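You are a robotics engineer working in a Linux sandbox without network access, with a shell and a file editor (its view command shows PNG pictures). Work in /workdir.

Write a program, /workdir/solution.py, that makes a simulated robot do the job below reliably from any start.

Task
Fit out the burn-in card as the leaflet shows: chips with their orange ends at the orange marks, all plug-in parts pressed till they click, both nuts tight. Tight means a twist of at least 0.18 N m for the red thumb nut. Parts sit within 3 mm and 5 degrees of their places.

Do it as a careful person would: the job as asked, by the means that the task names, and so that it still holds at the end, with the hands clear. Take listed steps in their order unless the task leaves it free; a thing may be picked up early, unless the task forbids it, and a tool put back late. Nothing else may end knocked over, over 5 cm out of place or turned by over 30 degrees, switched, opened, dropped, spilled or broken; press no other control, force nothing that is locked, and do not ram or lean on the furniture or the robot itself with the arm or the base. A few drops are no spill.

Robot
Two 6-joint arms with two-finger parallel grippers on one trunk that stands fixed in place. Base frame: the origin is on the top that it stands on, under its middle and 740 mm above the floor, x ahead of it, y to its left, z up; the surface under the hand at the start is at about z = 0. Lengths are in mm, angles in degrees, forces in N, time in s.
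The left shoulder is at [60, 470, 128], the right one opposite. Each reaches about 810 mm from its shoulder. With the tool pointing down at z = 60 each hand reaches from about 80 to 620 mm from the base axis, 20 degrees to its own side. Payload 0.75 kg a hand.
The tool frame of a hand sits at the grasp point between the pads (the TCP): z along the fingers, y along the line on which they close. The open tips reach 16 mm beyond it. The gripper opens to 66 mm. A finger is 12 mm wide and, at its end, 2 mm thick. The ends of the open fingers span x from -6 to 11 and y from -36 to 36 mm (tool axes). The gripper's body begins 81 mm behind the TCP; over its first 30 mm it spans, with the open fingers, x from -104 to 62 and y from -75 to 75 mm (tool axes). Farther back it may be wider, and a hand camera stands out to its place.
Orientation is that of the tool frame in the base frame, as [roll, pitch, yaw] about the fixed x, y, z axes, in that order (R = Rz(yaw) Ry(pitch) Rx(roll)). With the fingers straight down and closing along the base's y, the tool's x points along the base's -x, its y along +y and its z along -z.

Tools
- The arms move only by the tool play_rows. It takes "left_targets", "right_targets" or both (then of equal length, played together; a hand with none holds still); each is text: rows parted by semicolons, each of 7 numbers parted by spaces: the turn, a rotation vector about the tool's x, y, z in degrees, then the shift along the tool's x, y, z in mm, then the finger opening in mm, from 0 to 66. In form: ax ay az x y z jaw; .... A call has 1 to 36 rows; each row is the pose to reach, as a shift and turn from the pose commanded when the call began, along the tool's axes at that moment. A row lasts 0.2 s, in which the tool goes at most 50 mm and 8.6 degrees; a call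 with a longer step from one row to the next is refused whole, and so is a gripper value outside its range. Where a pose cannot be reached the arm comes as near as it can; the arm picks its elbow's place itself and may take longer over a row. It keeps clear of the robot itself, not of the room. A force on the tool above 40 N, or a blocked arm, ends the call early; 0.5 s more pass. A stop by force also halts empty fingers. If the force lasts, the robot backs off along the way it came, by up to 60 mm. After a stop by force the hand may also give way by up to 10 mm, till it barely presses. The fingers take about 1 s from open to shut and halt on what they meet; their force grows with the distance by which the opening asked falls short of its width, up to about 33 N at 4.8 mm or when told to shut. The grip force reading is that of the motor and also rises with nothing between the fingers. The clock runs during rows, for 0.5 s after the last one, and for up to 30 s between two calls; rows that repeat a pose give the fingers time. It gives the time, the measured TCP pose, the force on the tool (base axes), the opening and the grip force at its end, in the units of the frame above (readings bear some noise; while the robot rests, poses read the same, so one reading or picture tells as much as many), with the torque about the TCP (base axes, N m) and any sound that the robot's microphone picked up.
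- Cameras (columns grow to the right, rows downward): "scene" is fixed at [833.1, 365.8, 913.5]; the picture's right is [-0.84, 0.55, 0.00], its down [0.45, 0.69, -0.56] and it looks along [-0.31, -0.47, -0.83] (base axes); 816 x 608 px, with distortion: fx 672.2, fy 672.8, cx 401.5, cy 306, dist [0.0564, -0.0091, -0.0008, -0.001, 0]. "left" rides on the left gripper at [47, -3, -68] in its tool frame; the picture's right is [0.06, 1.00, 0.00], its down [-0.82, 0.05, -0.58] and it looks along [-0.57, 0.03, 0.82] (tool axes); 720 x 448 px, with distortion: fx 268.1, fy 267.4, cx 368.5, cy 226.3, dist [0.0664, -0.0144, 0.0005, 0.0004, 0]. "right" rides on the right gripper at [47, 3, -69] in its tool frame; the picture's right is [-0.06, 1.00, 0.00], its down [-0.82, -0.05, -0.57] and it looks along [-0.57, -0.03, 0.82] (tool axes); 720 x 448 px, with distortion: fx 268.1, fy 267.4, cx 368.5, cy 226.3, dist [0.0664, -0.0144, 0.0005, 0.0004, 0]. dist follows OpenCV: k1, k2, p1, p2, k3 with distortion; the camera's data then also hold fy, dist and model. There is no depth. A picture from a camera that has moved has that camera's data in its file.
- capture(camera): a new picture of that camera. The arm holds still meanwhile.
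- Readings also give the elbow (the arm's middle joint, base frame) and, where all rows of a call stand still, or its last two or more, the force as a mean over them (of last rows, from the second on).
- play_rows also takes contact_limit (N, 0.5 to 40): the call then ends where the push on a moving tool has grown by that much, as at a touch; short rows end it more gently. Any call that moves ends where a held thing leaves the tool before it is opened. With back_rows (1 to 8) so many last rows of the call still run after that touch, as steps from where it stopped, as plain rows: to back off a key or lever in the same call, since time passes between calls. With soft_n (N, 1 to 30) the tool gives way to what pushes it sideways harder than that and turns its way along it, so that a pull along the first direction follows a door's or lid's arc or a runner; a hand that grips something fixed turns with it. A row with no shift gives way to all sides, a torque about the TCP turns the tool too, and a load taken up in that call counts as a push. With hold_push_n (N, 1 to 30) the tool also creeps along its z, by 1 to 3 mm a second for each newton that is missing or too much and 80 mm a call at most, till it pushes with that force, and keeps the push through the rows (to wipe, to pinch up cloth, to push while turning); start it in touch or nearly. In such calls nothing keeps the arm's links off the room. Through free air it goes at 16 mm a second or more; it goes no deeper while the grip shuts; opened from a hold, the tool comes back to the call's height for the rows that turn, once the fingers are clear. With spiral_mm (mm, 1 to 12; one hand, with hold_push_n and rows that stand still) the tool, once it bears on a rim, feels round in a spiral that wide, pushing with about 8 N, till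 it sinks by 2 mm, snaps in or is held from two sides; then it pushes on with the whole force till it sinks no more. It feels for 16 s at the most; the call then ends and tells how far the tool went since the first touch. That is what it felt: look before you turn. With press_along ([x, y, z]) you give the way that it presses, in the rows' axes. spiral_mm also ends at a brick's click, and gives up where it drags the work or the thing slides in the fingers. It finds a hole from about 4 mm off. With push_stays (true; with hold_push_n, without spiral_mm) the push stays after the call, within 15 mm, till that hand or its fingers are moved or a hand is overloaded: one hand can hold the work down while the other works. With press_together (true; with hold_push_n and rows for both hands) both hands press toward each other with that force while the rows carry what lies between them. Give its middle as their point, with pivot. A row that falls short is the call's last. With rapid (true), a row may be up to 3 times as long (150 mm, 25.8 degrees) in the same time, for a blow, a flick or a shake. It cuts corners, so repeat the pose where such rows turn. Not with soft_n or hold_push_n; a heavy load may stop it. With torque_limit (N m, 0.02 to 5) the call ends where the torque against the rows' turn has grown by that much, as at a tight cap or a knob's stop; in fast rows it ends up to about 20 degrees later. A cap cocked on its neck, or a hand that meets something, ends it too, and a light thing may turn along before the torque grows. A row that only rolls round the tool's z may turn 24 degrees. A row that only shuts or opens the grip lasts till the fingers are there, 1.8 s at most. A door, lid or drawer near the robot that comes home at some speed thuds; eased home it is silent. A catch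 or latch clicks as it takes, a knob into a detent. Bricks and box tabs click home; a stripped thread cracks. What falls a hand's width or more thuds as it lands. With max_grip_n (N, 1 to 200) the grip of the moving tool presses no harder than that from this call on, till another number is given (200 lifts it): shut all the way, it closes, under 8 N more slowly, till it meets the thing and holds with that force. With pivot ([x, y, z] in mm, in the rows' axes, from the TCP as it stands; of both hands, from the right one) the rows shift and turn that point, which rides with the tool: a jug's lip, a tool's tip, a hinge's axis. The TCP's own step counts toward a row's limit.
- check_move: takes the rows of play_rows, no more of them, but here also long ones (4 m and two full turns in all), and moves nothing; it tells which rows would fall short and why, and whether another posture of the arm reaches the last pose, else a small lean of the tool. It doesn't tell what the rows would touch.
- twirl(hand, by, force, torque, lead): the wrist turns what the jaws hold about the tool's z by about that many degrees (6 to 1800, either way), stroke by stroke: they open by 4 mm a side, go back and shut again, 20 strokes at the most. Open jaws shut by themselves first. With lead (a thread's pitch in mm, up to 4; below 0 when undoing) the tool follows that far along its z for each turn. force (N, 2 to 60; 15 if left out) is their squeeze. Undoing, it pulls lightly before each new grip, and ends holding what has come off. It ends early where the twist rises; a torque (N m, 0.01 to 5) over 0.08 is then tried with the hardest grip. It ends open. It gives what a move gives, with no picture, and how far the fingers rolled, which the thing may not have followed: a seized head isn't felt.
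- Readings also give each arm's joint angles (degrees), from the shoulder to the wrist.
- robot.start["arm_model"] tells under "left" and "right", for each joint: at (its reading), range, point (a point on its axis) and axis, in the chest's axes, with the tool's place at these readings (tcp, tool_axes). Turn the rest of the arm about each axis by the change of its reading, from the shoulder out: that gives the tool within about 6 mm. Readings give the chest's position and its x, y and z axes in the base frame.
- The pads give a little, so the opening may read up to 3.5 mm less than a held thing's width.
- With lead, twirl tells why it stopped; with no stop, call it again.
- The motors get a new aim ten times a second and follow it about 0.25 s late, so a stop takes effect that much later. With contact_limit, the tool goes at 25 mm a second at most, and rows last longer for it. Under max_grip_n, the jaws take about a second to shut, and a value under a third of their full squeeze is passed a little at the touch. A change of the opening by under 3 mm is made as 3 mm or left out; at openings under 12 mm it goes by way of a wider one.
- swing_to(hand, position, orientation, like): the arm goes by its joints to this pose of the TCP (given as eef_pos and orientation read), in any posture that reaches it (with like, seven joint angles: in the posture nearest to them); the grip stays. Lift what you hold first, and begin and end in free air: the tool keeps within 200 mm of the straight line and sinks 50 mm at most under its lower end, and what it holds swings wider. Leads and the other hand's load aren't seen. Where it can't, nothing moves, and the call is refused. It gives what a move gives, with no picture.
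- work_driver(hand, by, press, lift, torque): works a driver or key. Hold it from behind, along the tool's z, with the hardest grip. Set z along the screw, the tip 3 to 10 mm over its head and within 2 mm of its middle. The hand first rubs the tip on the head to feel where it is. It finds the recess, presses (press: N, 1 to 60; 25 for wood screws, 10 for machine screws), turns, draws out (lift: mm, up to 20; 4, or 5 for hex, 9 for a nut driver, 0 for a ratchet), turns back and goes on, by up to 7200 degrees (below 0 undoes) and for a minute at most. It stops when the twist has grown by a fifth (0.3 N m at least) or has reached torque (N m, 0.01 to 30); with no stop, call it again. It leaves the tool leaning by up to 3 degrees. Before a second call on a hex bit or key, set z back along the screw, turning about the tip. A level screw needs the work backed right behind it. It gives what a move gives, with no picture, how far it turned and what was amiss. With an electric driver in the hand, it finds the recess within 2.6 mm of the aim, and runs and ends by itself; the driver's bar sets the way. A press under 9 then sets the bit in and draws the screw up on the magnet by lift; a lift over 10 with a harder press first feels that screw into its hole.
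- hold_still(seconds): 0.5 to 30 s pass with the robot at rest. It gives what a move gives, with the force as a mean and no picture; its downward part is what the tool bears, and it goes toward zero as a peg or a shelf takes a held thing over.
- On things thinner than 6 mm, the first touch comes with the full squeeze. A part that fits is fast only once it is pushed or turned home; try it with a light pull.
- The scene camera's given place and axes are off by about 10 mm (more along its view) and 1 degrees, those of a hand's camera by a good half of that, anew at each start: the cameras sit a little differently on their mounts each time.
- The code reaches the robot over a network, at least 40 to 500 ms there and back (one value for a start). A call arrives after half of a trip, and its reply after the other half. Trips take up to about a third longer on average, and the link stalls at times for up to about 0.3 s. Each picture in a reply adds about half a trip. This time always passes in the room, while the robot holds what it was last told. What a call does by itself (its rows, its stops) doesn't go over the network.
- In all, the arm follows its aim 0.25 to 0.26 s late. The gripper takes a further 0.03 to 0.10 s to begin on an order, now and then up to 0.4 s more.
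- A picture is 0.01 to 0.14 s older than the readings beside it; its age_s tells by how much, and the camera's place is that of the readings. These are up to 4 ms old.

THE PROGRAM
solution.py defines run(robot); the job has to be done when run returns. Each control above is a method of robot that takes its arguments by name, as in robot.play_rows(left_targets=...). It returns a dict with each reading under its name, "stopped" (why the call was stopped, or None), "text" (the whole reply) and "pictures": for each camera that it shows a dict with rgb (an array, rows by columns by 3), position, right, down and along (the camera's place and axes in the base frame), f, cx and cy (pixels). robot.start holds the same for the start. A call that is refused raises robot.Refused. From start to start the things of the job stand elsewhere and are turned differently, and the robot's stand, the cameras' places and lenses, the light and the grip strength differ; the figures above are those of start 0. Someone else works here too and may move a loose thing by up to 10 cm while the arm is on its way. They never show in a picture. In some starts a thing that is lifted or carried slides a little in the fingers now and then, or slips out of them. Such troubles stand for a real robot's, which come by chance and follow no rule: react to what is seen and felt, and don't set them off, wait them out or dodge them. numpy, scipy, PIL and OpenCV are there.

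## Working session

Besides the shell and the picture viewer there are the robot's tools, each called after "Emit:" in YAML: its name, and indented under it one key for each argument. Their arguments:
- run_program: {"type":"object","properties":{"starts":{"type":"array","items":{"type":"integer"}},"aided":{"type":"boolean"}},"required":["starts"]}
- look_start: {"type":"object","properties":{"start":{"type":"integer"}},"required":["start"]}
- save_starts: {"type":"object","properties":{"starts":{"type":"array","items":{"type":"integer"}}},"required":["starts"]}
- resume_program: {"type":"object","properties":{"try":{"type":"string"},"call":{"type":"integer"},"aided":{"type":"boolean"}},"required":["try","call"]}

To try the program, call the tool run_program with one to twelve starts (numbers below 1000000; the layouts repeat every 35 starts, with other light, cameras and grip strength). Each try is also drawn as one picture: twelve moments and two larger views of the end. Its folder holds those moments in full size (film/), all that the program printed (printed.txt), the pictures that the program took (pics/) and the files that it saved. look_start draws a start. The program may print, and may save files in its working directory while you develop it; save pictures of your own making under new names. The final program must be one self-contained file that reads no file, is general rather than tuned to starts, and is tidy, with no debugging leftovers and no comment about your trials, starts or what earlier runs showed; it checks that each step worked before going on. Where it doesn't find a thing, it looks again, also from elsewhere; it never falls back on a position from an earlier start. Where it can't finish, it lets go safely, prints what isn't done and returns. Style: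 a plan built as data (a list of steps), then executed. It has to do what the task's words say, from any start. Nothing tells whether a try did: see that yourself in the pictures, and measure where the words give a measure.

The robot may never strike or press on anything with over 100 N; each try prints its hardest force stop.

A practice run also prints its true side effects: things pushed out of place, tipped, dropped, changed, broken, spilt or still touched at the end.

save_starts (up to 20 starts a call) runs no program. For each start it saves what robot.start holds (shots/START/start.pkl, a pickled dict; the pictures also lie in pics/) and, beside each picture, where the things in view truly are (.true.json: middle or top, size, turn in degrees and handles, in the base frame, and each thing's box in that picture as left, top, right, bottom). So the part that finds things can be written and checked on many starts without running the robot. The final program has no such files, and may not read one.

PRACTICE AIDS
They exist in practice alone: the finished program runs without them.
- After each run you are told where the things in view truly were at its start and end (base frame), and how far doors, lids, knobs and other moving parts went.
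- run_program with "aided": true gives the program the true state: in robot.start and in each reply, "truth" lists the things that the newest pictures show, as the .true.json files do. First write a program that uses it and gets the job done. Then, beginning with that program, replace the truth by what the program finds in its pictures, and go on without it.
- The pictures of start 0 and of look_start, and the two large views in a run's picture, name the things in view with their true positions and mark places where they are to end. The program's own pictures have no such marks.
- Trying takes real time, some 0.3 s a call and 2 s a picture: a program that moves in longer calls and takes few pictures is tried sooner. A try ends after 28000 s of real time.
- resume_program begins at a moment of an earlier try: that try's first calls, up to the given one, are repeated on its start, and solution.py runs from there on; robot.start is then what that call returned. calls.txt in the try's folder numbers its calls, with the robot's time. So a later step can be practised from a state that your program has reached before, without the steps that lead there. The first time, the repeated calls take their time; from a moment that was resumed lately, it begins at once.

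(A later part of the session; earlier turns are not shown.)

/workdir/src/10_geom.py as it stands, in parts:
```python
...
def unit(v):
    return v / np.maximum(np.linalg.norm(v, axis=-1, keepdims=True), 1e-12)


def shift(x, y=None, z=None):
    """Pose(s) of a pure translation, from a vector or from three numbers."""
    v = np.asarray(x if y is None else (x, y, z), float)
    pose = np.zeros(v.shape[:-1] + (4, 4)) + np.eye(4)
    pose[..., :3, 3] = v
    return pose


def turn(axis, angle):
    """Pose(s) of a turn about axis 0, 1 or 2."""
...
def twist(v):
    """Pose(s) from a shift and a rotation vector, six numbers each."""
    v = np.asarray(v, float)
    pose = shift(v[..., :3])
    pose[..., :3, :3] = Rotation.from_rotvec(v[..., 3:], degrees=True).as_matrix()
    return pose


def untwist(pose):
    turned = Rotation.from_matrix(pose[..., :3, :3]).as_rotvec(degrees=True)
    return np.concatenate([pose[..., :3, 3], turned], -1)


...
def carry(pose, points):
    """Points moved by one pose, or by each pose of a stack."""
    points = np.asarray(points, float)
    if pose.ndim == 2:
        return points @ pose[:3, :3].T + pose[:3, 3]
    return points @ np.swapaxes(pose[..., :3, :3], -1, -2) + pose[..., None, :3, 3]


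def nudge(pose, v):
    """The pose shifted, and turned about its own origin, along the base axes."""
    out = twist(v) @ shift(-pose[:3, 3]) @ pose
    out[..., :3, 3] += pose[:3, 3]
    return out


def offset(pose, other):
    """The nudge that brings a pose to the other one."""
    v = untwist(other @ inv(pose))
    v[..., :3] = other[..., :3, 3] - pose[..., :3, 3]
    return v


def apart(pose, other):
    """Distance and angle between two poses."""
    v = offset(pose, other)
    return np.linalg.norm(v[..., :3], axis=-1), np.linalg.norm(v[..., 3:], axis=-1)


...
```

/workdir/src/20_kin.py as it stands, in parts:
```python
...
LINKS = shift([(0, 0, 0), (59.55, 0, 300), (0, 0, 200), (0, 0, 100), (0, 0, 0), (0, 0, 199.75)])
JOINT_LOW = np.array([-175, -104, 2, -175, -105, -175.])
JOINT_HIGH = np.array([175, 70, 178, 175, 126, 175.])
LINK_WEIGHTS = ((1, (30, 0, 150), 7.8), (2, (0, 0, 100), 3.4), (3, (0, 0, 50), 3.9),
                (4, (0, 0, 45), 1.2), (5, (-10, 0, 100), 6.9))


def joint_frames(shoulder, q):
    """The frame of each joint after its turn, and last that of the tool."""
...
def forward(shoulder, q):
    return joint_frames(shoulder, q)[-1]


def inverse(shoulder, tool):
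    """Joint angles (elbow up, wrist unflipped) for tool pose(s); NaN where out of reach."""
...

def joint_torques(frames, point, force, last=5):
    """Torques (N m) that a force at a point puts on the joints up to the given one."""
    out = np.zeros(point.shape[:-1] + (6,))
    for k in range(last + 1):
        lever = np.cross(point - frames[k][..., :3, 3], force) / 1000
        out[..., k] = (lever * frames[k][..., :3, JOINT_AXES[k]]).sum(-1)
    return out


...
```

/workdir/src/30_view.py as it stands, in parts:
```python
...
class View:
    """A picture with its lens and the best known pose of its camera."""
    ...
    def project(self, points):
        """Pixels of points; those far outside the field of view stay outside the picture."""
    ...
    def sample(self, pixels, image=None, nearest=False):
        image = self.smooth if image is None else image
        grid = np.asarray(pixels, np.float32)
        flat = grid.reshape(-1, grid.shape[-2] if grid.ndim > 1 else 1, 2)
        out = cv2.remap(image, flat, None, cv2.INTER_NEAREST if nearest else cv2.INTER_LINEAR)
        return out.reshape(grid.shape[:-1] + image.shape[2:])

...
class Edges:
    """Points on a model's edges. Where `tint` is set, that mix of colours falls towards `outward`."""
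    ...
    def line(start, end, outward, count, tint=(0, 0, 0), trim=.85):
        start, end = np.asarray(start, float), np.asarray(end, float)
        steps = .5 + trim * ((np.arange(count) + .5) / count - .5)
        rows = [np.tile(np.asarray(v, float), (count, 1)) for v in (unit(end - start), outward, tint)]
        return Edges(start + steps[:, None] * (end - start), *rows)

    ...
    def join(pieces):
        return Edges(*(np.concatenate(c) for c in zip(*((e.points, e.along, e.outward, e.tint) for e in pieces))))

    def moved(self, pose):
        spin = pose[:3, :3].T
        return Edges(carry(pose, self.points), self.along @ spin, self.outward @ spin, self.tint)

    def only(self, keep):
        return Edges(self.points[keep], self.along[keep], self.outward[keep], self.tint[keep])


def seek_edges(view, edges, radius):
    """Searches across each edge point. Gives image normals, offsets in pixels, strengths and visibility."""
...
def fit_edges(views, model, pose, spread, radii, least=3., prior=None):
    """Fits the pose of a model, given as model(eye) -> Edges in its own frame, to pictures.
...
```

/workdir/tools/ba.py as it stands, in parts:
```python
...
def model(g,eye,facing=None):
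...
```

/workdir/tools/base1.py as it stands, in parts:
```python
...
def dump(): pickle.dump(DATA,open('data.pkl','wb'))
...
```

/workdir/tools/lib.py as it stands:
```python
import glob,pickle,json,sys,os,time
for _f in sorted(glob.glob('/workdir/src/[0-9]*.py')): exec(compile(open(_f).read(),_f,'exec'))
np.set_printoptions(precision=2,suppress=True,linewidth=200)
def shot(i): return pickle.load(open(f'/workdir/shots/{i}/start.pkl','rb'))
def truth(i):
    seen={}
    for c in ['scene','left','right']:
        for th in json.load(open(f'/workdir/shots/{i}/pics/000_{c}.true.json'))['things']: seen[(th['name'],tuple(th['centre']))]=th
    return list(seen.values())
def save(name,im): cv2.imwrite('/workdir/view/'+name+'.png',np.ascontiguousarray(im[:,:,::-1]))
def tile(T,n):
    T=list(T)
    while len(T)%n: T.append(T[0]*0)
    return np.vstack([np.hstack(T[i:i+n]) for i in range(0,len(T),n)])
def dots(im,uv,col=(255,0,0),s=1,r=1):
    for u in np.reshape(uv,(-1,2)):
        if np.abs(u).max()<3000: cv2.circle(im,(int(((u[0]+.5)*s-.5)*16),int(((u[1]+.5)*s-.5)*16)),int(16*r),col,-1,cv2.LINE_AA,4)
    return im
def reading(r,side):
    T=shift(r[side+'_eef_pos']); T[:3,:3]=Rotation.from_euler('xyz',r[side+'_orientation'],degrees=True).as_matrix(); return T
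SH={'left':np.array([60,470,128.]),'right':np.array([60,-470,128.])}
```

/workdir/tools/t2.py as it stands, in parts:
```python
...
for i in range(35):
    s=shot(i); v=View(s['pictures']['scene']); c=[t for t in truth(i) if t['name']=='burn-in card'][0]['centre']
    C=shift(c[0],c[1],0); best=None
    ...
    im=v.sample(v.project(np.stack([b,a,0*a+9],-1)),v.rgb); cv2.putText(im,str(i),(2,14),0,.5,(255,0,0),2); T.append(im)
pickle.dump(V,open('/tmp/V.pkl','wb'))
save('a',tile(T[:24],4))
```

View /workdir/view/a.png

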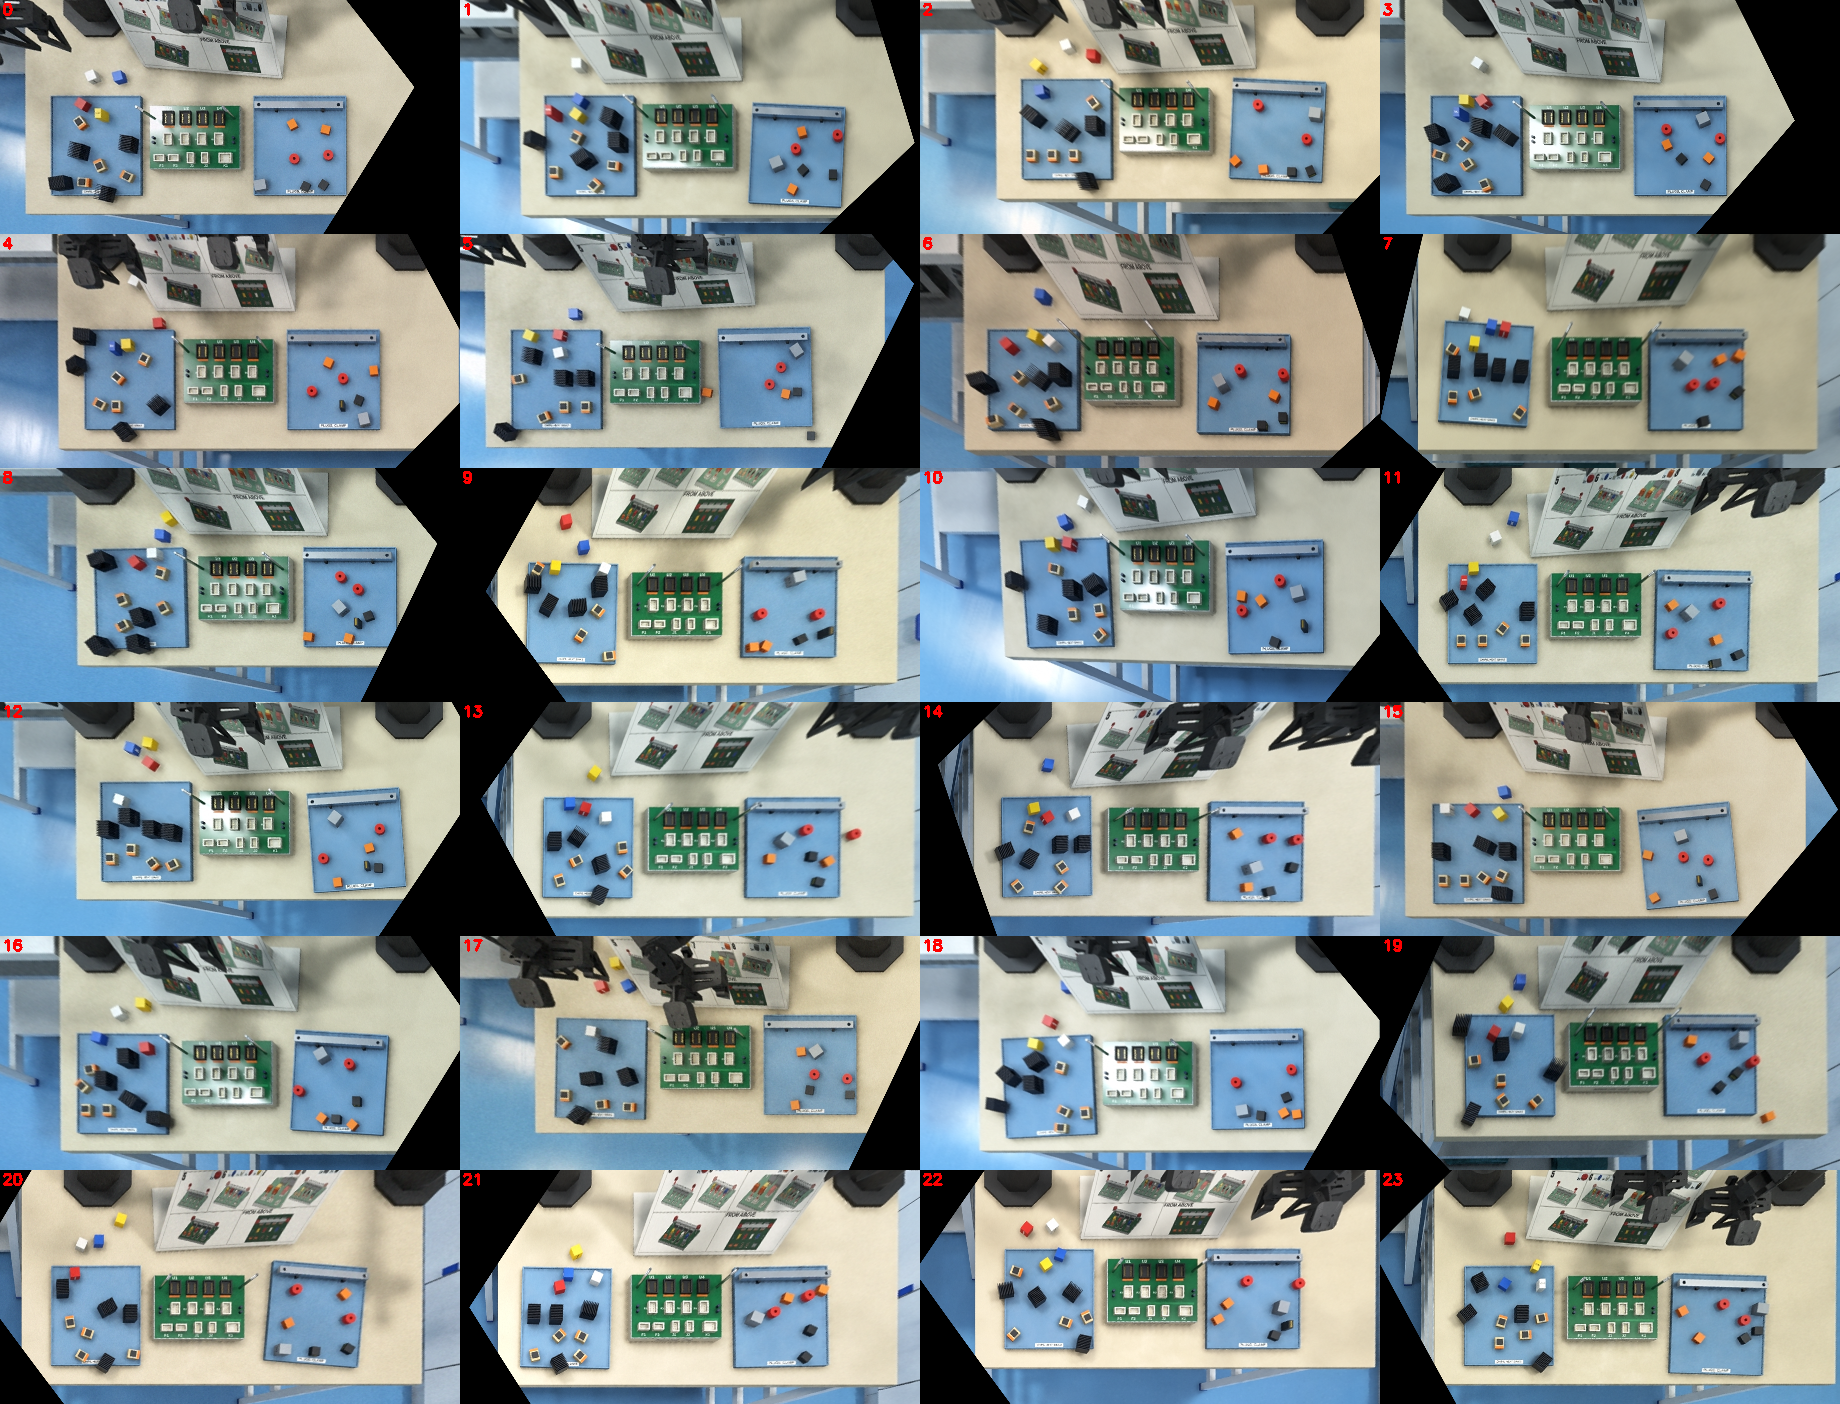

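```bash
cd /workdir/tools; cat > t.py <<'E'
from lib import *
V=pickle.load(open('/tmp/V.pkl','rb'))
def leaf(p,g):  # pose of sheet: origin at foot middle, local y along the foot, local z up the sheet, x normal
    return shift(p[0],p[1],g[3])@turn(2,p[2])@turn(1,-(90-g[2]))
def edges(g):
    W,L=g[0],g[1]
    return Edges.join([Edges.line((0,-W/2,0),(0,W/2,0),-Z,20),Edges.line((0,-W/2,L),(0,W/2,L),Z,20),Edges.line((0,-W/2,0),(0,-W/2,L),-Y,20),Edges.line((0,W/2,0),(0,W/2,L),Y,20)])
g=np.array([420,300,60,0.]); I=[]
for i in (0,1,3,5,6,7,8,9,11,13,15,16,20,21,22,24,26,27,28,31,32,33,34):
    v=View(shot(i)['pictures']['scene']); v.pose,c=V[i]
    im=v.smooth; dark=((im[...,1]-im[...,0]>8)&(im.max(2)<110)&(im[...,1]>im[...,2])).astype(np.float32); dark=cv2.GaussianBlur(dark,(0,0),2)
    P=np.array(list(itertools.product(np.arange(-260,-130,6.)+c[0],np.arange(-90,90,6.)+c[1],np.arange(-14,15,2.))))
    T=shift(np.c_[P[:,:2],0*P[:,0]])@turn(2,P[:,2])@turn(1,-30)
    pts=np.array([(0,y,z) for y in (70,90,110,130) for z in (25,45,65)]+[(0,y,z) for y in (-130,-110,-90,-70) for z in (35,50)]); out=np.array([(0,y,z) for y in (-180,-20,0,20,45,165,185) for z in (20,45,70)]+[(0,y,z) for y in (-110,80,100,120) for z in (5,88)])
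    sc=v.sample(v.project(carry(T,pts)),dark).mean(1)-v.sample(v.project(carry(T,out)),dark).mean(1)
    I.append([v,P[sc.argmax()].copy(),i,c])
for rad in (14,10,8,6,4,3,2,2):
    obs=[]
    for v,p,i,c in I:
        e=edges(g).moved(leaf(p,g)); n,f,st,vis=seek_edges(v,e,rad); good=vis&(st>5); obs.append((v.project(e.points)+n*f[:,None],n,good))
    def res(x):
        e=edges(x[:4]).points
        return np.concatenate([(((I[k][0].project(carry(leaf(x[4+3*k:7+3*k],x[:4]),e))-uv)*n).sum(1)[good])/max(.7,rad/4) for k,(uv,n,good) in enumerate(obs)])
    s=least_squares(res,np.r_[g,np.ravel([a[1] for a in I])],loss='cauchy',max_nfev=8); g=s.x[:4]
    for k,a in enumerate(I): a[1]=s.x[4+3*k:7+3*k]
    print(rad,g,np.median(np.abs(s.fun)))
T=[]
for v,p,i,c in I:
    print(i,p-[c[0],c[1],0],end=';')
    a,b=np.meshgrid(np.arange(-230,230,.5),np.arange(320,-20,-.5))
    T.append(v.sample(v.project(carry(leaf(p,g),np.stack([0*a,a,b],-1))),v.rgb))
m=np.percentile(np.array(T),70,axis=0).astype(np.uint8).copy()
for y in range(-200,201,50): cv2.putText(m,str(y),((y+230)*2-8,675),0,.4,(255,0,0)); cv2.line(m,((y+230)*2,650),((y+230)*2,662),(255,0,0))
for z in range(0,301,25): cv2.putText(m,str(z),(0,(320-z)*2),0,.4,(255,0,0)); cv2.line(m,(0,(320-z)*2),(40,(320-z)*2),(255,0,0))
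save('a',m); pickle.dump({a[2]:a[1] for a in I},open('/tmp/leaf.pkl','wb'))
E
python t.py
```

```text
14 [416.26 295.05  60.41   5.27] 0.5415941118977146
10 [416.87 295.68  60.33   4.71] 0.49548796476220397
8 [417.9  296.37  60.4    6.14] 0.3577512154662963
6 [417.05 296.43  60.27   8.9 ] 0.26441680667756295
4 [418.84 298.26  60.22   5.99] 0.22084124658338253
3 [419.69 299.02  60.17   4.51] 0.24007430630640497
2 [419.89 299.13  60.19   4.26] 0.2338385757391045
2 [419.94 299.12  60.19   4.2 ] 0.23358116547252386
0 [-201.53   45.65   -4.93];1 [-176.16  -57.16    1.08];3 [-186.61   40.41   -3.94];5 [-195.55   84.67    2.6 ];6 [-167.93   40.65   -0.64];7 [-202.87   72.67    2.12];8 [-169.92   28.06   -0.74];9 [-211.49  -33.1    -0.23];11 [-166.62   21.73    3.68];13 [-206.47  -26.16    1.62];15 [-198.36   46.93   -3.91];16 [-205.57  -13.82   -2.94];20 [-187.82   85.89    2.93];21 [-171.41   94.1     2.78];22 [-164.82    0.65    0.57];24 [-169.75   -3.69    2.74];26 [-203.94   50.11    2.71];27 [-172.2    87.02    5.6 ];28 [-191.79   25.35    6.58];31 [-164.31   79.62   -3.73];32 [-203.43  -80.5    -2.21];33 [-165.56   40.39   -1.24];34 [-183.6    53.58   -9.75];
```

View /workdir/view/a.png

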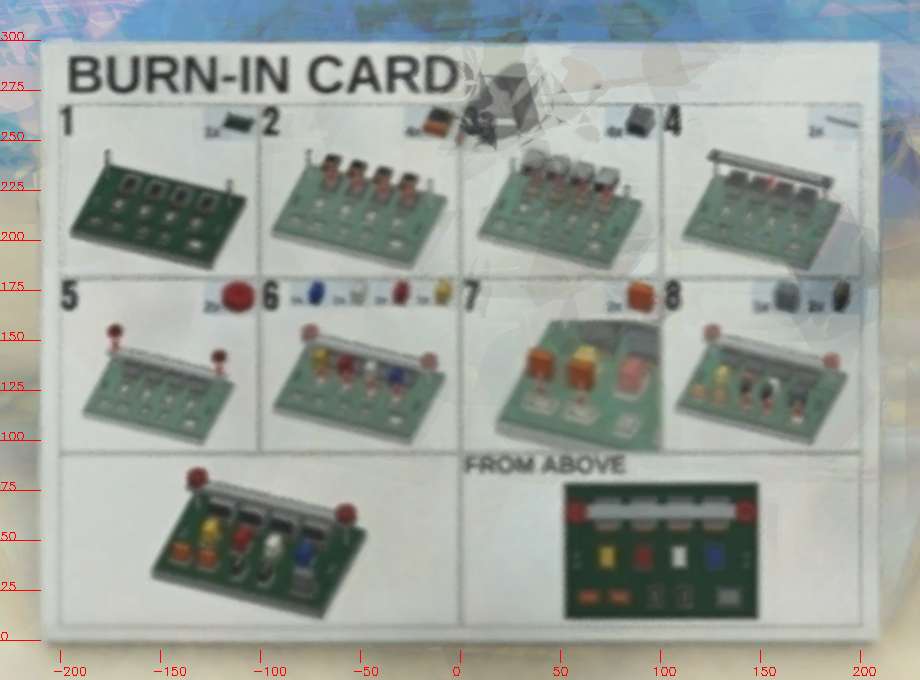

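```bash
cd /workdir
python - <<'E'
import re
p='/workdir/src/20_kin.py'; s=open(p).read()
s=s.replace('''LINK_WEIGHTS = ((1, (30, 0, 150), 7.8), (2, (0, 0, 100), 3.4), (3, (0, 0, 50), 3.9),
                (4, (0, 0, 45), 1.2), (5, (-10, 0, 100), 6.9))
''','''JOINT_LOW[2] = 18  # the arm cannot follow its aim with the elbow any straighter
''').replace("JOINT_LOW = np.array([-175, -104, 2, -175, -105, -175.])\nJOINT_HIGH = np.array([175, 70, 178, 175, 126, 175.])\nJOINT_LOW[2] = 18  # the arm cannot follow its aim with the elbow any straighter\n",
"JOINT_LOW = np.array([-120, -60, 19, -150, 8, -170.])\nJOINT_HIGH = np.array([120, 68, 160, 150, 122, 170.])\n")
s=s[:s.index('def joint_torques')]+'''def within_limits(q, margin=0.):
    return ((q >= JOINT_LOW + margin) & (q <= JOINT_HIGH - margin)).all(-1)


def jacobian(shoulder, q):
    """The tool's nudge for one degree of each joint, as columns."""
    return offset(forward(shoulder, q), forward(shoulder, q + .01 * np.eye(6))).T / .01


def joints_near(shoulder, q, tool):
    """Refines coarse joint angles by the finer reading of the tool's pose."""
    slopes = jacobian(shoulder, q)
    return q + slopes.T @ np.linalg.solve(slopes @ slopes.T + .05 * np.eye(6), offset(forward(shoulder, q), tool))
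'''
open(p,'w').write(s)
E
cat > src/45_hand.py <<'E'


# ---------------------------------------------------------------- the hand

OPEN = 66.
TIP = np.array([3.4, 0, 16.5])
# Each finger as its camera sees it, y counted outward from the pad: knuckle, tip (three corners), inner rim.
FINGER_OUTLINES = {
    -1: np.array([(15.9, 18.9, -22), (8., 2.4, 16.5), (8., -.2, 16.5), (-1.5, -.3, 16.5), (-20.1, 4.9, -35)]),
    1: np.array([(16.5, 18.5, -22), (8.5, 1.4, 16.9), (8.5, .3, 16.9), (-1.2, .1, 16.3), (-19.8, 5.4, -35)]),
}
# Sections through a finger: z, least and greatest x, thickness.
FINGER_SECTIONS = ((16.5, -1.5, 8.3, 2.3), (11, -3.5, 9.5, 5), (5.5, -5.5, 10.5, 7.5), (0, -7, 11.5, 10),
                   (-8, -10.5, 13, 13), (-16, -14, 15, 16.5), (-25, -18, 17, 20), (-35, -22, 20, 24),
                   (-47, -27, 25, 29), (-60, -30, 28, 29))
HAND_BODY = np.array(
    [(x, y, z) for x, z in ((-40, -105), (-40, -76), (-17, -76), (6, -76), (28, -76), (28, -105))
     for y in np.linspace(-77, 77, 8)]
    + [(x, y, z) for x, z in ((42, -68), (59, -73), (60, -96)) for y in (-12, 12)]
    + [(x, y, z) for x, z in ((-60, -105), (-80, -98), (-96, -89), (-107, -106), (-118, -124)) for y in (-22, 0, 22)])
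# The line of sight that runs just clear of the fingertips, as a frame whose z points along it.
SIGHT = shift(47, 0, -68) @ turn(1, -18)


def finger_outline(side, opening):
    return (FINGER_OUTLINES[side] + (0, opening / 2, 0)) * (1, side, 1)


def finger_edges(opening):
    pieces, dark = [], (-.33,) * 3
    for side in (-1, 1):
        knuckle, outer, inner, lower, rim = finger_outline(side, opening)
        pieces += [Edges.line(outer, knuckle, (1, side, 1), 14, dark, .9),
                   Edges.line(inner, lower, (0, -side, .5), 5, dark, .7),
                   Edges.line(lower, rim, (-.5, -side, 0), 14, dark, .9)]
    return Edges.join(pieces)


def mask_fingers(view, tool, opening, margin):
    """Marks the pixels that the hand itself takes up."""
    view.free[:4] = 0
    for side in (-1, 1):
        pixels = view.project(carry(tool, finger_outline(side, opening)))
        below = pixels[-1] + 600 * unit(pixels[-1] - pixels[-2])
        beside = pixels[0] + (600 * side, -10)
        shape = np.round(np.vstack([beside, pixels, below, (beside[0], below[1])])).astype(np.int32)
        cv2.fillPoly(view.free, [shape], 0)
        cv2.polylines(view.free, [shape], True, 0, 2 * margin)


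def finger_points(opening, shut=None):
    """Points on the room that the fingers sweep between an opening and a narrower one."""
    inner = (opening if shut is None else shut) / 2
    points = []
    for z, low, high, thickness in FINGER_SECTIONS:
        outer = opening / 2 + thickness
        points += [(x, outer, z) for x in np.linspace(low, high, 2 + int((high - low) / 12))]
        points += [(x, y, z) for x in (low, high) for y in (inner, (inner + outer) / 2)]
    return np.vstack([points, np.array(points) * (1, -1, 1)])


def link_points(frames):
    """Points along the middle of the upper arm, the forearm and the wrist."""
    return np.concatenate([carry(frames[1], [(0, 0, 130), (0, 0, 190), (0, 0, 250), (0, 0, 300)]),
                           carry(frames[2], [(0, 0, z) for z in (0, 60, 120, 180, 240, 300)]),
                           carry(frames[-1], [(0, 0, -165), (0, 0, -130)])], -2)
E
cat > src/50_calibration.py <<'E'


# ---------------------------------------------------------------- calibration


class Calibration:
    """How an arm and its camera truly stand: joint offsets, camera mount and base, six numbers each."""
    SPREAD = np.array([.01, 3, 3, 3, 3, 3, 6, 6, 6, .6, .6, .6, 20, 20, 5, .4, .4, 2])
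    SCATTER = np.diag([.3, .3, .3, .06, .06, .06]) ** 2

    def __init__(self, shoulder, mount):
        self.shoulder, self.given_mount = shoulder, mount
        self.values = np.zeros(18)
        self.card_sights, self.finger_sights = [], []

    def base(self, values=None):
        return shift(self.shoulder) @ twist((self.values if values is None else values)[12:])

    def mount(self, values=None):
        return self.given_mount @ twist((self.values if values is None else values)[6:12])

    def frames(self, q):
        base = self.base()
        return [base @ pose for pose in joint_frames(np.zeros(3), q + self.values[:6])]

    def tool(self, q, values=None):
        values = self.values if values is None else values
        return self.base(values) @ forward(np.zeros(3), q + values[:6])

    def joints(self, tool):
        return inverse(np.zeros(3), inv(self.base()) @ tool) - self.values[:6]

    @staticmethod
    def sight(view, fit, scatter):
        """A fit as seen from the camera, with the weights of its errors."""
        weights = np.linalg.inv(np.linalg.cholesky(np.linalg.inv(fit.information + 1e-4 * np.eye(6)) + scatter))
        return inv(view.pose) @ fit.pose, weights

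    def add_card(self, q, view, fit, card):
        self.card_sights.append((q, card, *self.sight(view, fit, self.SCATTER)))
        self.solve()

    def add_fingers(self, view, fit):
        self.finger_sights.append(self.sight(view, fit, self.SCATTER))
        self.solve()

    def solve(self):
        cards = [np.array(column) for column in zip(*self.card_sights)]
        fingers = [np.array(column) for column in zip(*self.finger_sights)]

        def misfits(values):
            out = [values / self.SPREAD]
            if cards:
                q, card, seen, weights = cards
                out.append(weights @ offset(card, self.tool(q, values) @ self.mount(values) @ seen)[..., None])
            if fingers:
                seen, weights = fingers
                out.append(weights @ untwist(self.mount(values) @ seen)[..., None])
            return np.concatenate([part.ravel() for part in out])

        self.values = least_squares(misfits, self.values, loss="soft_l1", f_scale=2., max_nfev=20).x
E
cat > src/55_space.py <<'E'


# ---------------------------------------------------------------- free space


def block(pose, size):
    return carry(pose, CORNERS * size)


class Space:
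    """The table as a map of heights. A solid is the corners of a convex body; it fills all room below its top."""
    ORIGIN = np.array([-250., -950.])
    SHAPE = (1900, 1200)

    def __init__(self, solids, bases=()):
        self.solids, self.bases, self.maps = list(solids), list(bases), {}

    def heights(self, margin, bases):
        """Tenths of a millimetre, with every solid grown by the margin."""
        if (margin, bases) not in self.maps:
            layers = [(solid[:, 2].max() + up * margin, out * margin, solid)
                      for solid in self.solids + self.bases * bases for up, out in ((.5, 1.), (1., .6))]
            heights = np.full(self.SHAPE, 10 * margin, np.int16)
            for top, out, solid in sorted(layers, key=lambda layer: layer[0]):
                hull = cv2.convexHull(np.round((solid[:, :2] - self.ORIGIN) * 16).astype(np.int32))
                cv2.fillConvexPoly(heights, hull, round(10 * top), shift=4)
                cv2.polylines(heights, [hull], True, round(10 * top), max(1, round(2 * out - 1)), shift=4)
            self.maps[margin, bases] = heights
        return self.maps[margin, bases]

    def above(self, points, margin, bases=True):
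        """How high the lowest of each set of points lies over the solids grown by the margin."""
        cells = (points[..., :2] + (.5 - self.ORIGIN)).astype(np.int32)
        rows, columns = cells[..., 1].clip(0, self.SHAPE[0] - 1), cells[..., 0].clip(0, self.SHAPE[1] - 1)
        return (points[..., 2] - self.heights(margin, bases)[rows, columns] / 10).min(-1)

    def clearance(self, frames, fingers, margin):
        """The same for a whole arm. Its bulkier pieces keep a wider berth than the fingers' points."""
        return np.minimum.reduce([self.above(carry(frames[-1], fingers), margin),
                                  self.above(carry(frames[-1], HAND_BODY), margin + 5),
                                  self.above(link_points(frames), margin + 42, bases=False)])
E
cat > src/60_arm.py <<'E'


# ---------------------------------------------------------------- moving an arm


class Mishap(Exception):
    """Something went wrong that a fresh look and another try may put right."""


def read_pose(reply, side):
    pose = shift(reply[f"{side}_eef_pos"])
    pose[:3, :3] = Rotation.from_euler("xyz", reply[f"{side}_orientation"], degrees=True).as_matrix()
    return pose


class Arm:
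    """One arm. `q` is what its joints read and `aim` what they were last told; friction keeps the two apart."""
    STIFFNESS = np.array([43, 265, 227, 10.4, 37, 10.4])  # N m per radian
    LAG = np.array([[-.15, -1.9, -1.2, -.3, -.4, -.35], [.15, -.15, -.1, .3, .4, .35]])  # falling, rising

    def __init__(self, robot, side):
        self.robot, self.side = robot, side
        self.signs = np.array([-1, 1, 1, -1, 1, -1] if side == "left" else [1] * 6)
        self.shoulder = np.add(robot.start["chest position"], robot.start["arm_model"][side]["point"][1])
        mount = inv(read_pose(robot.start, side)) @ View(robot.start["pictures"][side]).pose
        self.model = Calibration(self.shoulder, mount)
        self.lag, self.jaw, self.sounds = self.LAG.copy(), OPEN, []
        self.load = np.zeros((0, 3))
        self.read(robot.start)
        self.aim, self.aim_known = self.q + self.lag.mean(0), False

    @property
    def tool(self):
        return self.model.tool(self.q)

    def read(self, reply):
        coarse = np.delete(reply[f"{self.side}_joint angles"], 2) * self.signs
        self.q = joints_near(self.shoulder, coarse, read_pose(reply, self.side))
        self.width = reply[f"{self.side}_grip_width"]
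        self.force = np.array(reply.get(f"{self.side}_mean force", reply[f"{self.side}_ft_force"]))
        self.stopped, self.text = reply["stopped"], reply["text"]

    def lose_aim(self):
        self.aim, self.aim_known = self.q + self.lag.mean(0), False

    def regain_aim(self):
        """Rows count from the aim, so after a stop it is set outright. For free air only."""
        if not self.aim_known:
            aim = np.clip(self.aim, JOINT_LOW, JOINT_HIGH)
            pose = forward(self.shoulder, aim)
            self.read(self.robot.swing_to(
                hand=self.side, position=pose[:3, 3].tolist(), like=np.insert(aim * self.signs, 2, 0).tolist(),
                orientation=Rotation.from_matrix(pose[:3, :3]).as_euler("xyz", degrees=True).tolist()))
            self.aim, self.aim_known = aim, not self.stopped

    def play(self, aims, jaw=None, **options):
        """Plays one row for each aim. Tells whether they all ran."""
        self.jaw = self.jaw if jaw is None else float(np.clip(jaw, 0, OPEN))
        for first in range(0, len(aims), 36):
            chunk = np.array(aims[first:first + 36])
            moves = untwist(inv(forward(self.shoulder, self.aim)) @ forward(self.shoulder, chunk))
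            rows = ";".join(" ".join(f"{v:.3f}" for v in (*move[3:], *move[:3], self.jaw)) for move in moves)
            self.read(self.robot.play_rows(**{f"{self.side}_targets": rows}, **options))
            self.aim = chunk[-1]
            if self.stopped:
                self.lose_aim()
                return False
        return True

    def grip(self, jaw):
        self.play([self.aim], jaw)

    def paced(self, path, speed):
        """Rows along a path of joint angles, `speed` mm a row at most, starting and ending gently."""
        distance, angle = apart(forward(self.shoulder, path[:-1]), forward(self.shoulder, path[1:]))
        effort = np.maximum.reduce([distance / speed, angle / min(8, speed / 2), np.abs(np.diff(path, axis=0)).max(1) / 10])
        done = np.concatenate([[0], np.cumsum(effort)])
        count = int(np.ceil(done[-1] + 1))
        pace = np.minimum(1, (np.minimum(np.arange(count), np.arange(count)[::-1]) + 1) / 2)
        marks = np.cumsum(pace) / pace.sum() * done[-1]
        return np.column_stack([np.interp(marks, done, column) for column in path.T])

    def follow(self, path, speed=45., jaw=None):
        """Takes the joints along a path, each aim leading by the lag that friction causes."""
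        before, rows = self.q, self.paced(np.vstack([self.q, path]), speed)
        steps, lag, aims = np.diff(np.vstack([self.q, rows]), axis=0), self.aim - self.q, [self.aim]
        for row, step in zip(rows, steps):
            lag = np.where(np.abs(step) < .02, lag, np.where(step > 0, self.lag[1], self.lag[0]))
            aims.append(row + lag.clip(self.lag[0] - .5, self.lag[1] + .5))
        if not self.play(self.split(np.array(aims)), jaw):
            raise Mishap(f"the {self.side} arm was stopped: {self.stopped}")
        if np.abs(self.q - rows[-1]).max() > 4:
            self.lose_aim()
            raise Mishap(f"the {self.side} arm did not get where it was sent")
        return before, steps[-1]

    def split(self, aims):
        """The aims after the first one, with more put in where a row would be too long."""
        poses = forward(self.shoulder, aims)
        distance, angle = apart(poses[:-1], poses[1:])
        counts = np.ceil(np.maximum(distance / 49, angle / 8.4)).astype(int).clip(1)
        return np.vstack([np.linspace(a, b, n + 1)[1:] for a, b, n in zip(aims, aims[1:], counts)])

    def learn_lag(self, step):
        """Takes the lag that is left after a move through free air as the one to expect next."""
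        for joint in np.flatnonzero(np.abs(step) > .02):
            way = int(step[joint] > 0)
            seen = np.clip(self.aim[joint] - self.q[joint], self.LAG[way, joint] - 1, self.LAG[way, joint] + 1)
            self.lag[way, joint] += .6 * (seen - self.lag[way, joint])

    def line_to(self, tool):
        """The joints' path for a straight move of the tool."""
        start = self.tool
        path = self.model.joints(nudge(start, np.linspace(0, 1, 9)[1:, None] * offset(start, tool)))
        if not within_limits(path, -1.5).all():
            raise Mishap(f"the {self.side} arm cannot reach that far")
        return path

    def glide(self, tool, speed=12., jaw=None, free=True):
        _, step = self.follow(self.line_to(tool), speed, jaw)
        if free:
            self.learn_lag(step)

    def settle(self, tool, point=TIP, tolerance=.7, tries=5):
        """Creeps up on a pose in free air. Gives the error that is left at a point of the tool."""
        goal = self.line_to(tool)[-1]
        levers = np.linalg.norm(jacobian(self.shoulder, goal) * np.array([[1, 1, .4, 1.5, 1.5, 1]]).T, axis=0)
        for attempt in range(tries + 1):
            error = carry(tool, point) - carry(self.tool, point)
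            if attempt == tries or (np.linalg.norm(error * (1, 1, .4)) < tolerance and apart(tool, self.tool)[1] < .8):
                return error
            gap = goal - self.q
            step = np.where(np.abs(gap) * levers > .4 * tolerance, gap, 0)
            aim = np.where(step == 0, self.aim, goal + np.where(step > 0, self.lag[1], self.lag[0]))
            if not self.play(self.split(np.linspace(self.aim, aim, 3))):
                raise Mishap(f"the {self.side} arm was stopped: {self.stopped}")
            self.learn_lag(step)

    def hand_points(self, jaw=None):
        opening = self.width if len(self.load) or jaw is None else max(jaw, self.width)
        return np.vstack([finger_points(opening, min(self.width, opening if jaw is None else jaw)), self.load])

    def travel(self, goal, space, jaw=None, margin=14):
        """Goes to joint angles, with the shoulder raised as far as it takes to pass over everything."""
        straight = np.linspace(self.q, goal, 41)
        lifts = np.arange(0, 80, 2.)
        raised = straight[:, None] - lifts[:, None] * np.eye(6)[1]
        blocked = space.clearance(self.model.frames(raised), self.hand_points(jaw), margin) < 0
        blocked &= raised[..., 1] >= JOINT_LOW[1]
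        needed = np.where(blocked, lifts + 2, 0).max(1)
        apart_by = np.abs(np.arange(41)[:, None] - np.arange(41)).clip(1) - 1
        lift = (needed - apart_by * np.abs(goal - self.q).max() / 60).max(1).clip(0)
        path = np.vstack([straight - lift[:, None] * np.eye(6)[1], goal])
        if not self.aim_known:
            self.follow(np.linspace(self.q, path[0] - np.eye(6)[1], 3), 20.)
            self.regain_aim()
        path = np.vstack([np.linspace(a, b, 4)[1:] for a, b in zip([self.q, *path], path)])
        self.learn_lag(self.follow(path, jaw=jaw)[1])

    def capture(self):
        """A picture from the hand's camera, at the pose that the calibration gives it."""
        view = View(self.robot.capture(camera=self.side)["pictures"][self.side])
        self.q = joints_near(self.shoulder, self.q, view.pose @ inv(self.model.given_mount))
        view.pose = self.tool @ self.model.mount()
        mask_fingers(view, self.tool, self.width, 4 if self.model.finger_sights else 25)
        return view

    def viewpoints(self, target, distance, slants, space, margin):
        """Joint angles from which the camera sees the target past the fingers, and its lines of sight."""
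        slant, azimuth, roll = (v.ravel() for v in np.meshgrid(slants, np.arange(0, 360, 20), np.arange(0, 360, 30)))
        sights = shift(target) @ turn(2, azimuth) @ turn(1, 180 - slant) @ turn(2, roll)
        q = self.model.joints(sights @ shift(0, 0, -distance) @ inv(SIGHT))
        good = within_limits(q, 3) & (np.abs(q[:, 3]) < 80) & (q[:, 4] > 20)
        q, sights = q[good], sights[good]
        good = space.clearance(self.model.frames(q), self.hand_points(OPEN), margin) > 0
        return q[good], sights[good, :3, 2]
E
cat > tools/t.py <<'E'
from lib import *
# finger fit from the start pictures alone
T=[]
for i in range(35):
  s=shot(i)
  for side in('left','right'):
    v=View(s['pictures'][side]); M=inv(read_pose(s,side))@v.pose; v.pose=M; w=s[side+'_grip_width']; e=finger_edges(w)
    t=time.time(); fits=[fit_edges([v],lambda eye:e,shift(d),[6,6,6,.6,.6,.6],(20,12,8,4,3,2),6.,prior=np.eye(4)) for d in np.vstack([np.zeros(3),7*np.eye(3),-7*np.eye(3)])]
    b=max(fits,key=lambda f:f.hits); print(i,side[0],[f.hits for f in fits],b.seen,untwist(b.pose).round(1)[:3],end=' | ' if side=='left' else '\n')
    if i<4:
        mask_fingers(v,b.pose,w,4); im=v.rgb.copy(); im[v.free==0,0]=150; T.append(dots(im,v.project(carry(b.pose,e.points)),(0,255,0))[::2,::2])
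save('a',tile(T,4))
E
cd tools; python t.py
```

```text
0 l [64, 36, 25, 63, 18, 64, 39] 66 [ 1.4 -5.2  3.5] | 0 r [50, 50, 38, 50, 23, 32, 50] 66 [ 2.9 -0.7 -1.7]
1 l [52, 18, 53, 30, 52, 28, 54] 66 [-5.9  3.5  6.1] | 1 r [30, 31, 31, 33, 21, 25, 20] 66 [3.3 0.2 4.2]
2 l [64, 24, 64, 64, 64, 18, 64] 66 [-1.1  2.6 -3.2] | 2 r [59, 26, 27, 59, 38, 59, 59] 66 [-0.3 -4.  -2.2]
3 l [59, 28, 41, 59, 58, 31, 59] 66 [-3.   0.4  5.7] | 3 r [47, 26, 47, 47, 29, 47, 47] 66 [-2.4 -2.  13.5]
4 l [59, 58, 35, 59, 30, 26, 59] 66 [ 4.7 -0.8 -3. ] | 4 r [29, 51, 50, 29, 15, 29, 18] 66 [ 7.5  4.4 -6.5]
5 l [62, 17, 62, 62, 62, 39, 62] 66 [-2.8  2.9  1.1] | 5 r [57, 29, 51, 57, 57, 57, 57] 66 [-2.7  0.1  0.1]
6 l [64, 20, 64, 64, 64, 32, 64] 66 [-3.6  4.7 11. ] | 6 r [58, 14, 49, 58, 58, 38, 58] 66 [-6.1 -0.6  8.9]
7 l [28, 42, 24, 34, 6, 22, 27] 66 [8.6 0.5 0. ] | 7 r [25, 20, 18, 28, 54, 19, 54] 66 [-6.8 -1.8 -1.2]
8 l [64, 23, 18, 64, 64, 64, 64] 66 [-1.8 -1.7 -3.8] | 8 r [53, 16, 19, 53, 41, 63, 53] 66 [-1.3 -7.1  0.5]
9 l [59, 18, 58, 34, 59, 17, 43] 66 [-4.6  6.7 -3.3] | 9 r [55, 23, 40, 54, 34, 37, 55] 66 [ 2.   1.8 -6.5]
10 l [64, 27, 64, 64, 14, 19, 64] 66 [ 2.2  6.3 -0.5] | 10 r [49, 22, 34, 49, 49, 49, 49] 66 [-2.9  0.3  3.3]
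11 l [64, 23, 64, 64, 30, 23, 64] 66 [-1.2  3.2  7.3] | 11 r [27, 36, 22, 32, 22, 55, 55] 66 [ 4.2 -3.4 -9.2]
12 l [63, 19, 63, 63, 43, 16, 64] 66 [-1.5  7.1  2.4] | 12 r [48, 18, 48, 48, 48, 35, 48] 66 [-2.9  0.7  8.8]
13 l [62, 29, 21, 62, 30, 39, 62] 66 [-0.4 -0.1  4.6] | 13 r [57, 57, 40, 55, 27, 39, 57] 66 [-2.6  0.2 12.3]
14 l [35, 16, 38, 35, 21, 37, 35] 66 [ 4.9  7.4 -7.7] | 14 r [36, 12, 24, 33, 53, 53, 37] 66 [-5.4 -5.8  5.1]
15 l [63, 63, 63, 63, 17, 24, 29] 66 [3.  3.3 0.7] | 15 r [62, 62, 62, 62, 30, 62, 62] 66 [-0.8 -0.4  3.6]
16 l [36, 54, 31, 53, 20, 23, 53] 66 [ 6.2 -1.8 -6.5] | 16 r [49, 20, 29, 49, 49, 49, 49] 66 [-0.7 -0.3 -3.6]
17 l [63, 21, 48, 63, 63, 46, 63] 66 [-5.  -2.5 10.8] | 17 r [53, 53, 53, 53, 27, 20, 53] 66 [0.1 0.2 5.3]
18 l [61, 33, 27, 61, 28, 62, 61] 66 [ 2.2 -2.5 -2. ] | 18 r [53, 20, 15, 53, 53, 53, 53] 66 [-0.3 -3.4 -3.4]
19 l [61, 61, 36, 61, 4, 61, 61] 66 [ 6.3 -0.2 -6.3] | 19 r [59, 25, 59, 59, 59, 40, 59] 66 [ 1.1  1.7 -3.9]
20 l [66, 66, 30, 66, 17, 47, 66] 66 [ 8.   0.6 -7.1] | 20 r [8, 57, 22, 22, 14, 27, 7] 66 [10.3 -0.3 -6.5]
21 l [51, 24, 33, 60, 33, 59, 43] 66 [-0.1 -6.6  3.3] | 21 r [57, 29, 22, 57, 57, 40, 57] 66 [ 0.8 -0.6 -3.6]
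22 l [56, 22, 15, 66, 66, 48, 56] 66 [-7.8 -2.6  4.1] | 22 r [34, 56, 24, 34, 8, 34, 20] 66 [ 8.5  1.5 -9.8]
23 l [58, 26, 58, 32, 58, 17, 58] 66 [-0.8  0.8 -4.5] | 23 r [61, 16, 62, 62, 62, 15, 61] 66 [-3.8  3.7  5.8]
24 l [9, 53, 18, 6, 8, 20, 10] 66 [11.7  0.6 -1.5] | 24 r [56, 16, 55, 35, 37, 10, 57] 66 [-0.8  6.  -3.4]
25 l [43, 62, 37, 36, 30, 62, 36] 66 [ 5.7 -3.4 -6.3] | 25 r [52, 26, 19, 59, 59, 59, 52] 66 [-4.6 -4.3  3. ]
26 l [54, 28, 43, 54, 54, 54, 54] 66 [-0.3 -0.   1.2] | 26 r [46, 65, 32, 46, 21, 50, 21] 66 [ 5.8 -4.8 -1.1]
27 l [62, 25, 33, 62, 62, 62, 62] 66 [-0.9 -0.5 -0.5] | 27 r [66, 46, 66, 66, 66, 25, 66] 66 [-1.7  3.2  3.1]
28 l [63, 63, 30, 63, 8, 40, 63] 66 [ 6.6 -0.1 -4.2] | 28 r [53, 37, 17, 53, 27, 53, 46] 66 [-1.1 -4.8  6.2]
29 l [62, 18, 26, 62, 62, 62, 62] 66 [-2.1 -2.1  4.2] | 29 r [60, 18, 14, 27, 60, 60, 60] 66 [-3.3 -5.4 -2.4]
30 l [30, 22, 20, 36, 18, 62, 30] 66 [ 4.6 -6.2 -1.9] | 30 r [30, 57, 56, 40, 16, 24, 26] 66 [ 6.7  3.7 -4.4]
31 l [35, 9, 19, 33, 31, 58, 33] 66 [  4.6  -6.9 -10.1] | 31 r [62, 12, 39, 62, 62, 62, 62] 66 [-2.3 -1.7  3.7]
32 l [36, 55, 33, 36, 10, 28, 28] 66 [ 8.9  0.5 -9.7] | 32 r [62, 14, 62, 62, 62, 17, 63] 66 [-4.4  2.6  0.8]
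33 l [62, 22, 13, 62, 62, 62, 55] 66 [-4.7 -3.8  2. ] | 33 r [21, 23, 31, 31, 16, 59, 15] 66 [ 7.5 -7.7 -3.4]
34 l [61, 10, 43, 61, 61, 43, 61] 66 [-5.2  1.2 14.1] | 34 r [56, 25, 14, 56, 29, 56, 56] 66 [-0.2 -3.1 -4.2]
```

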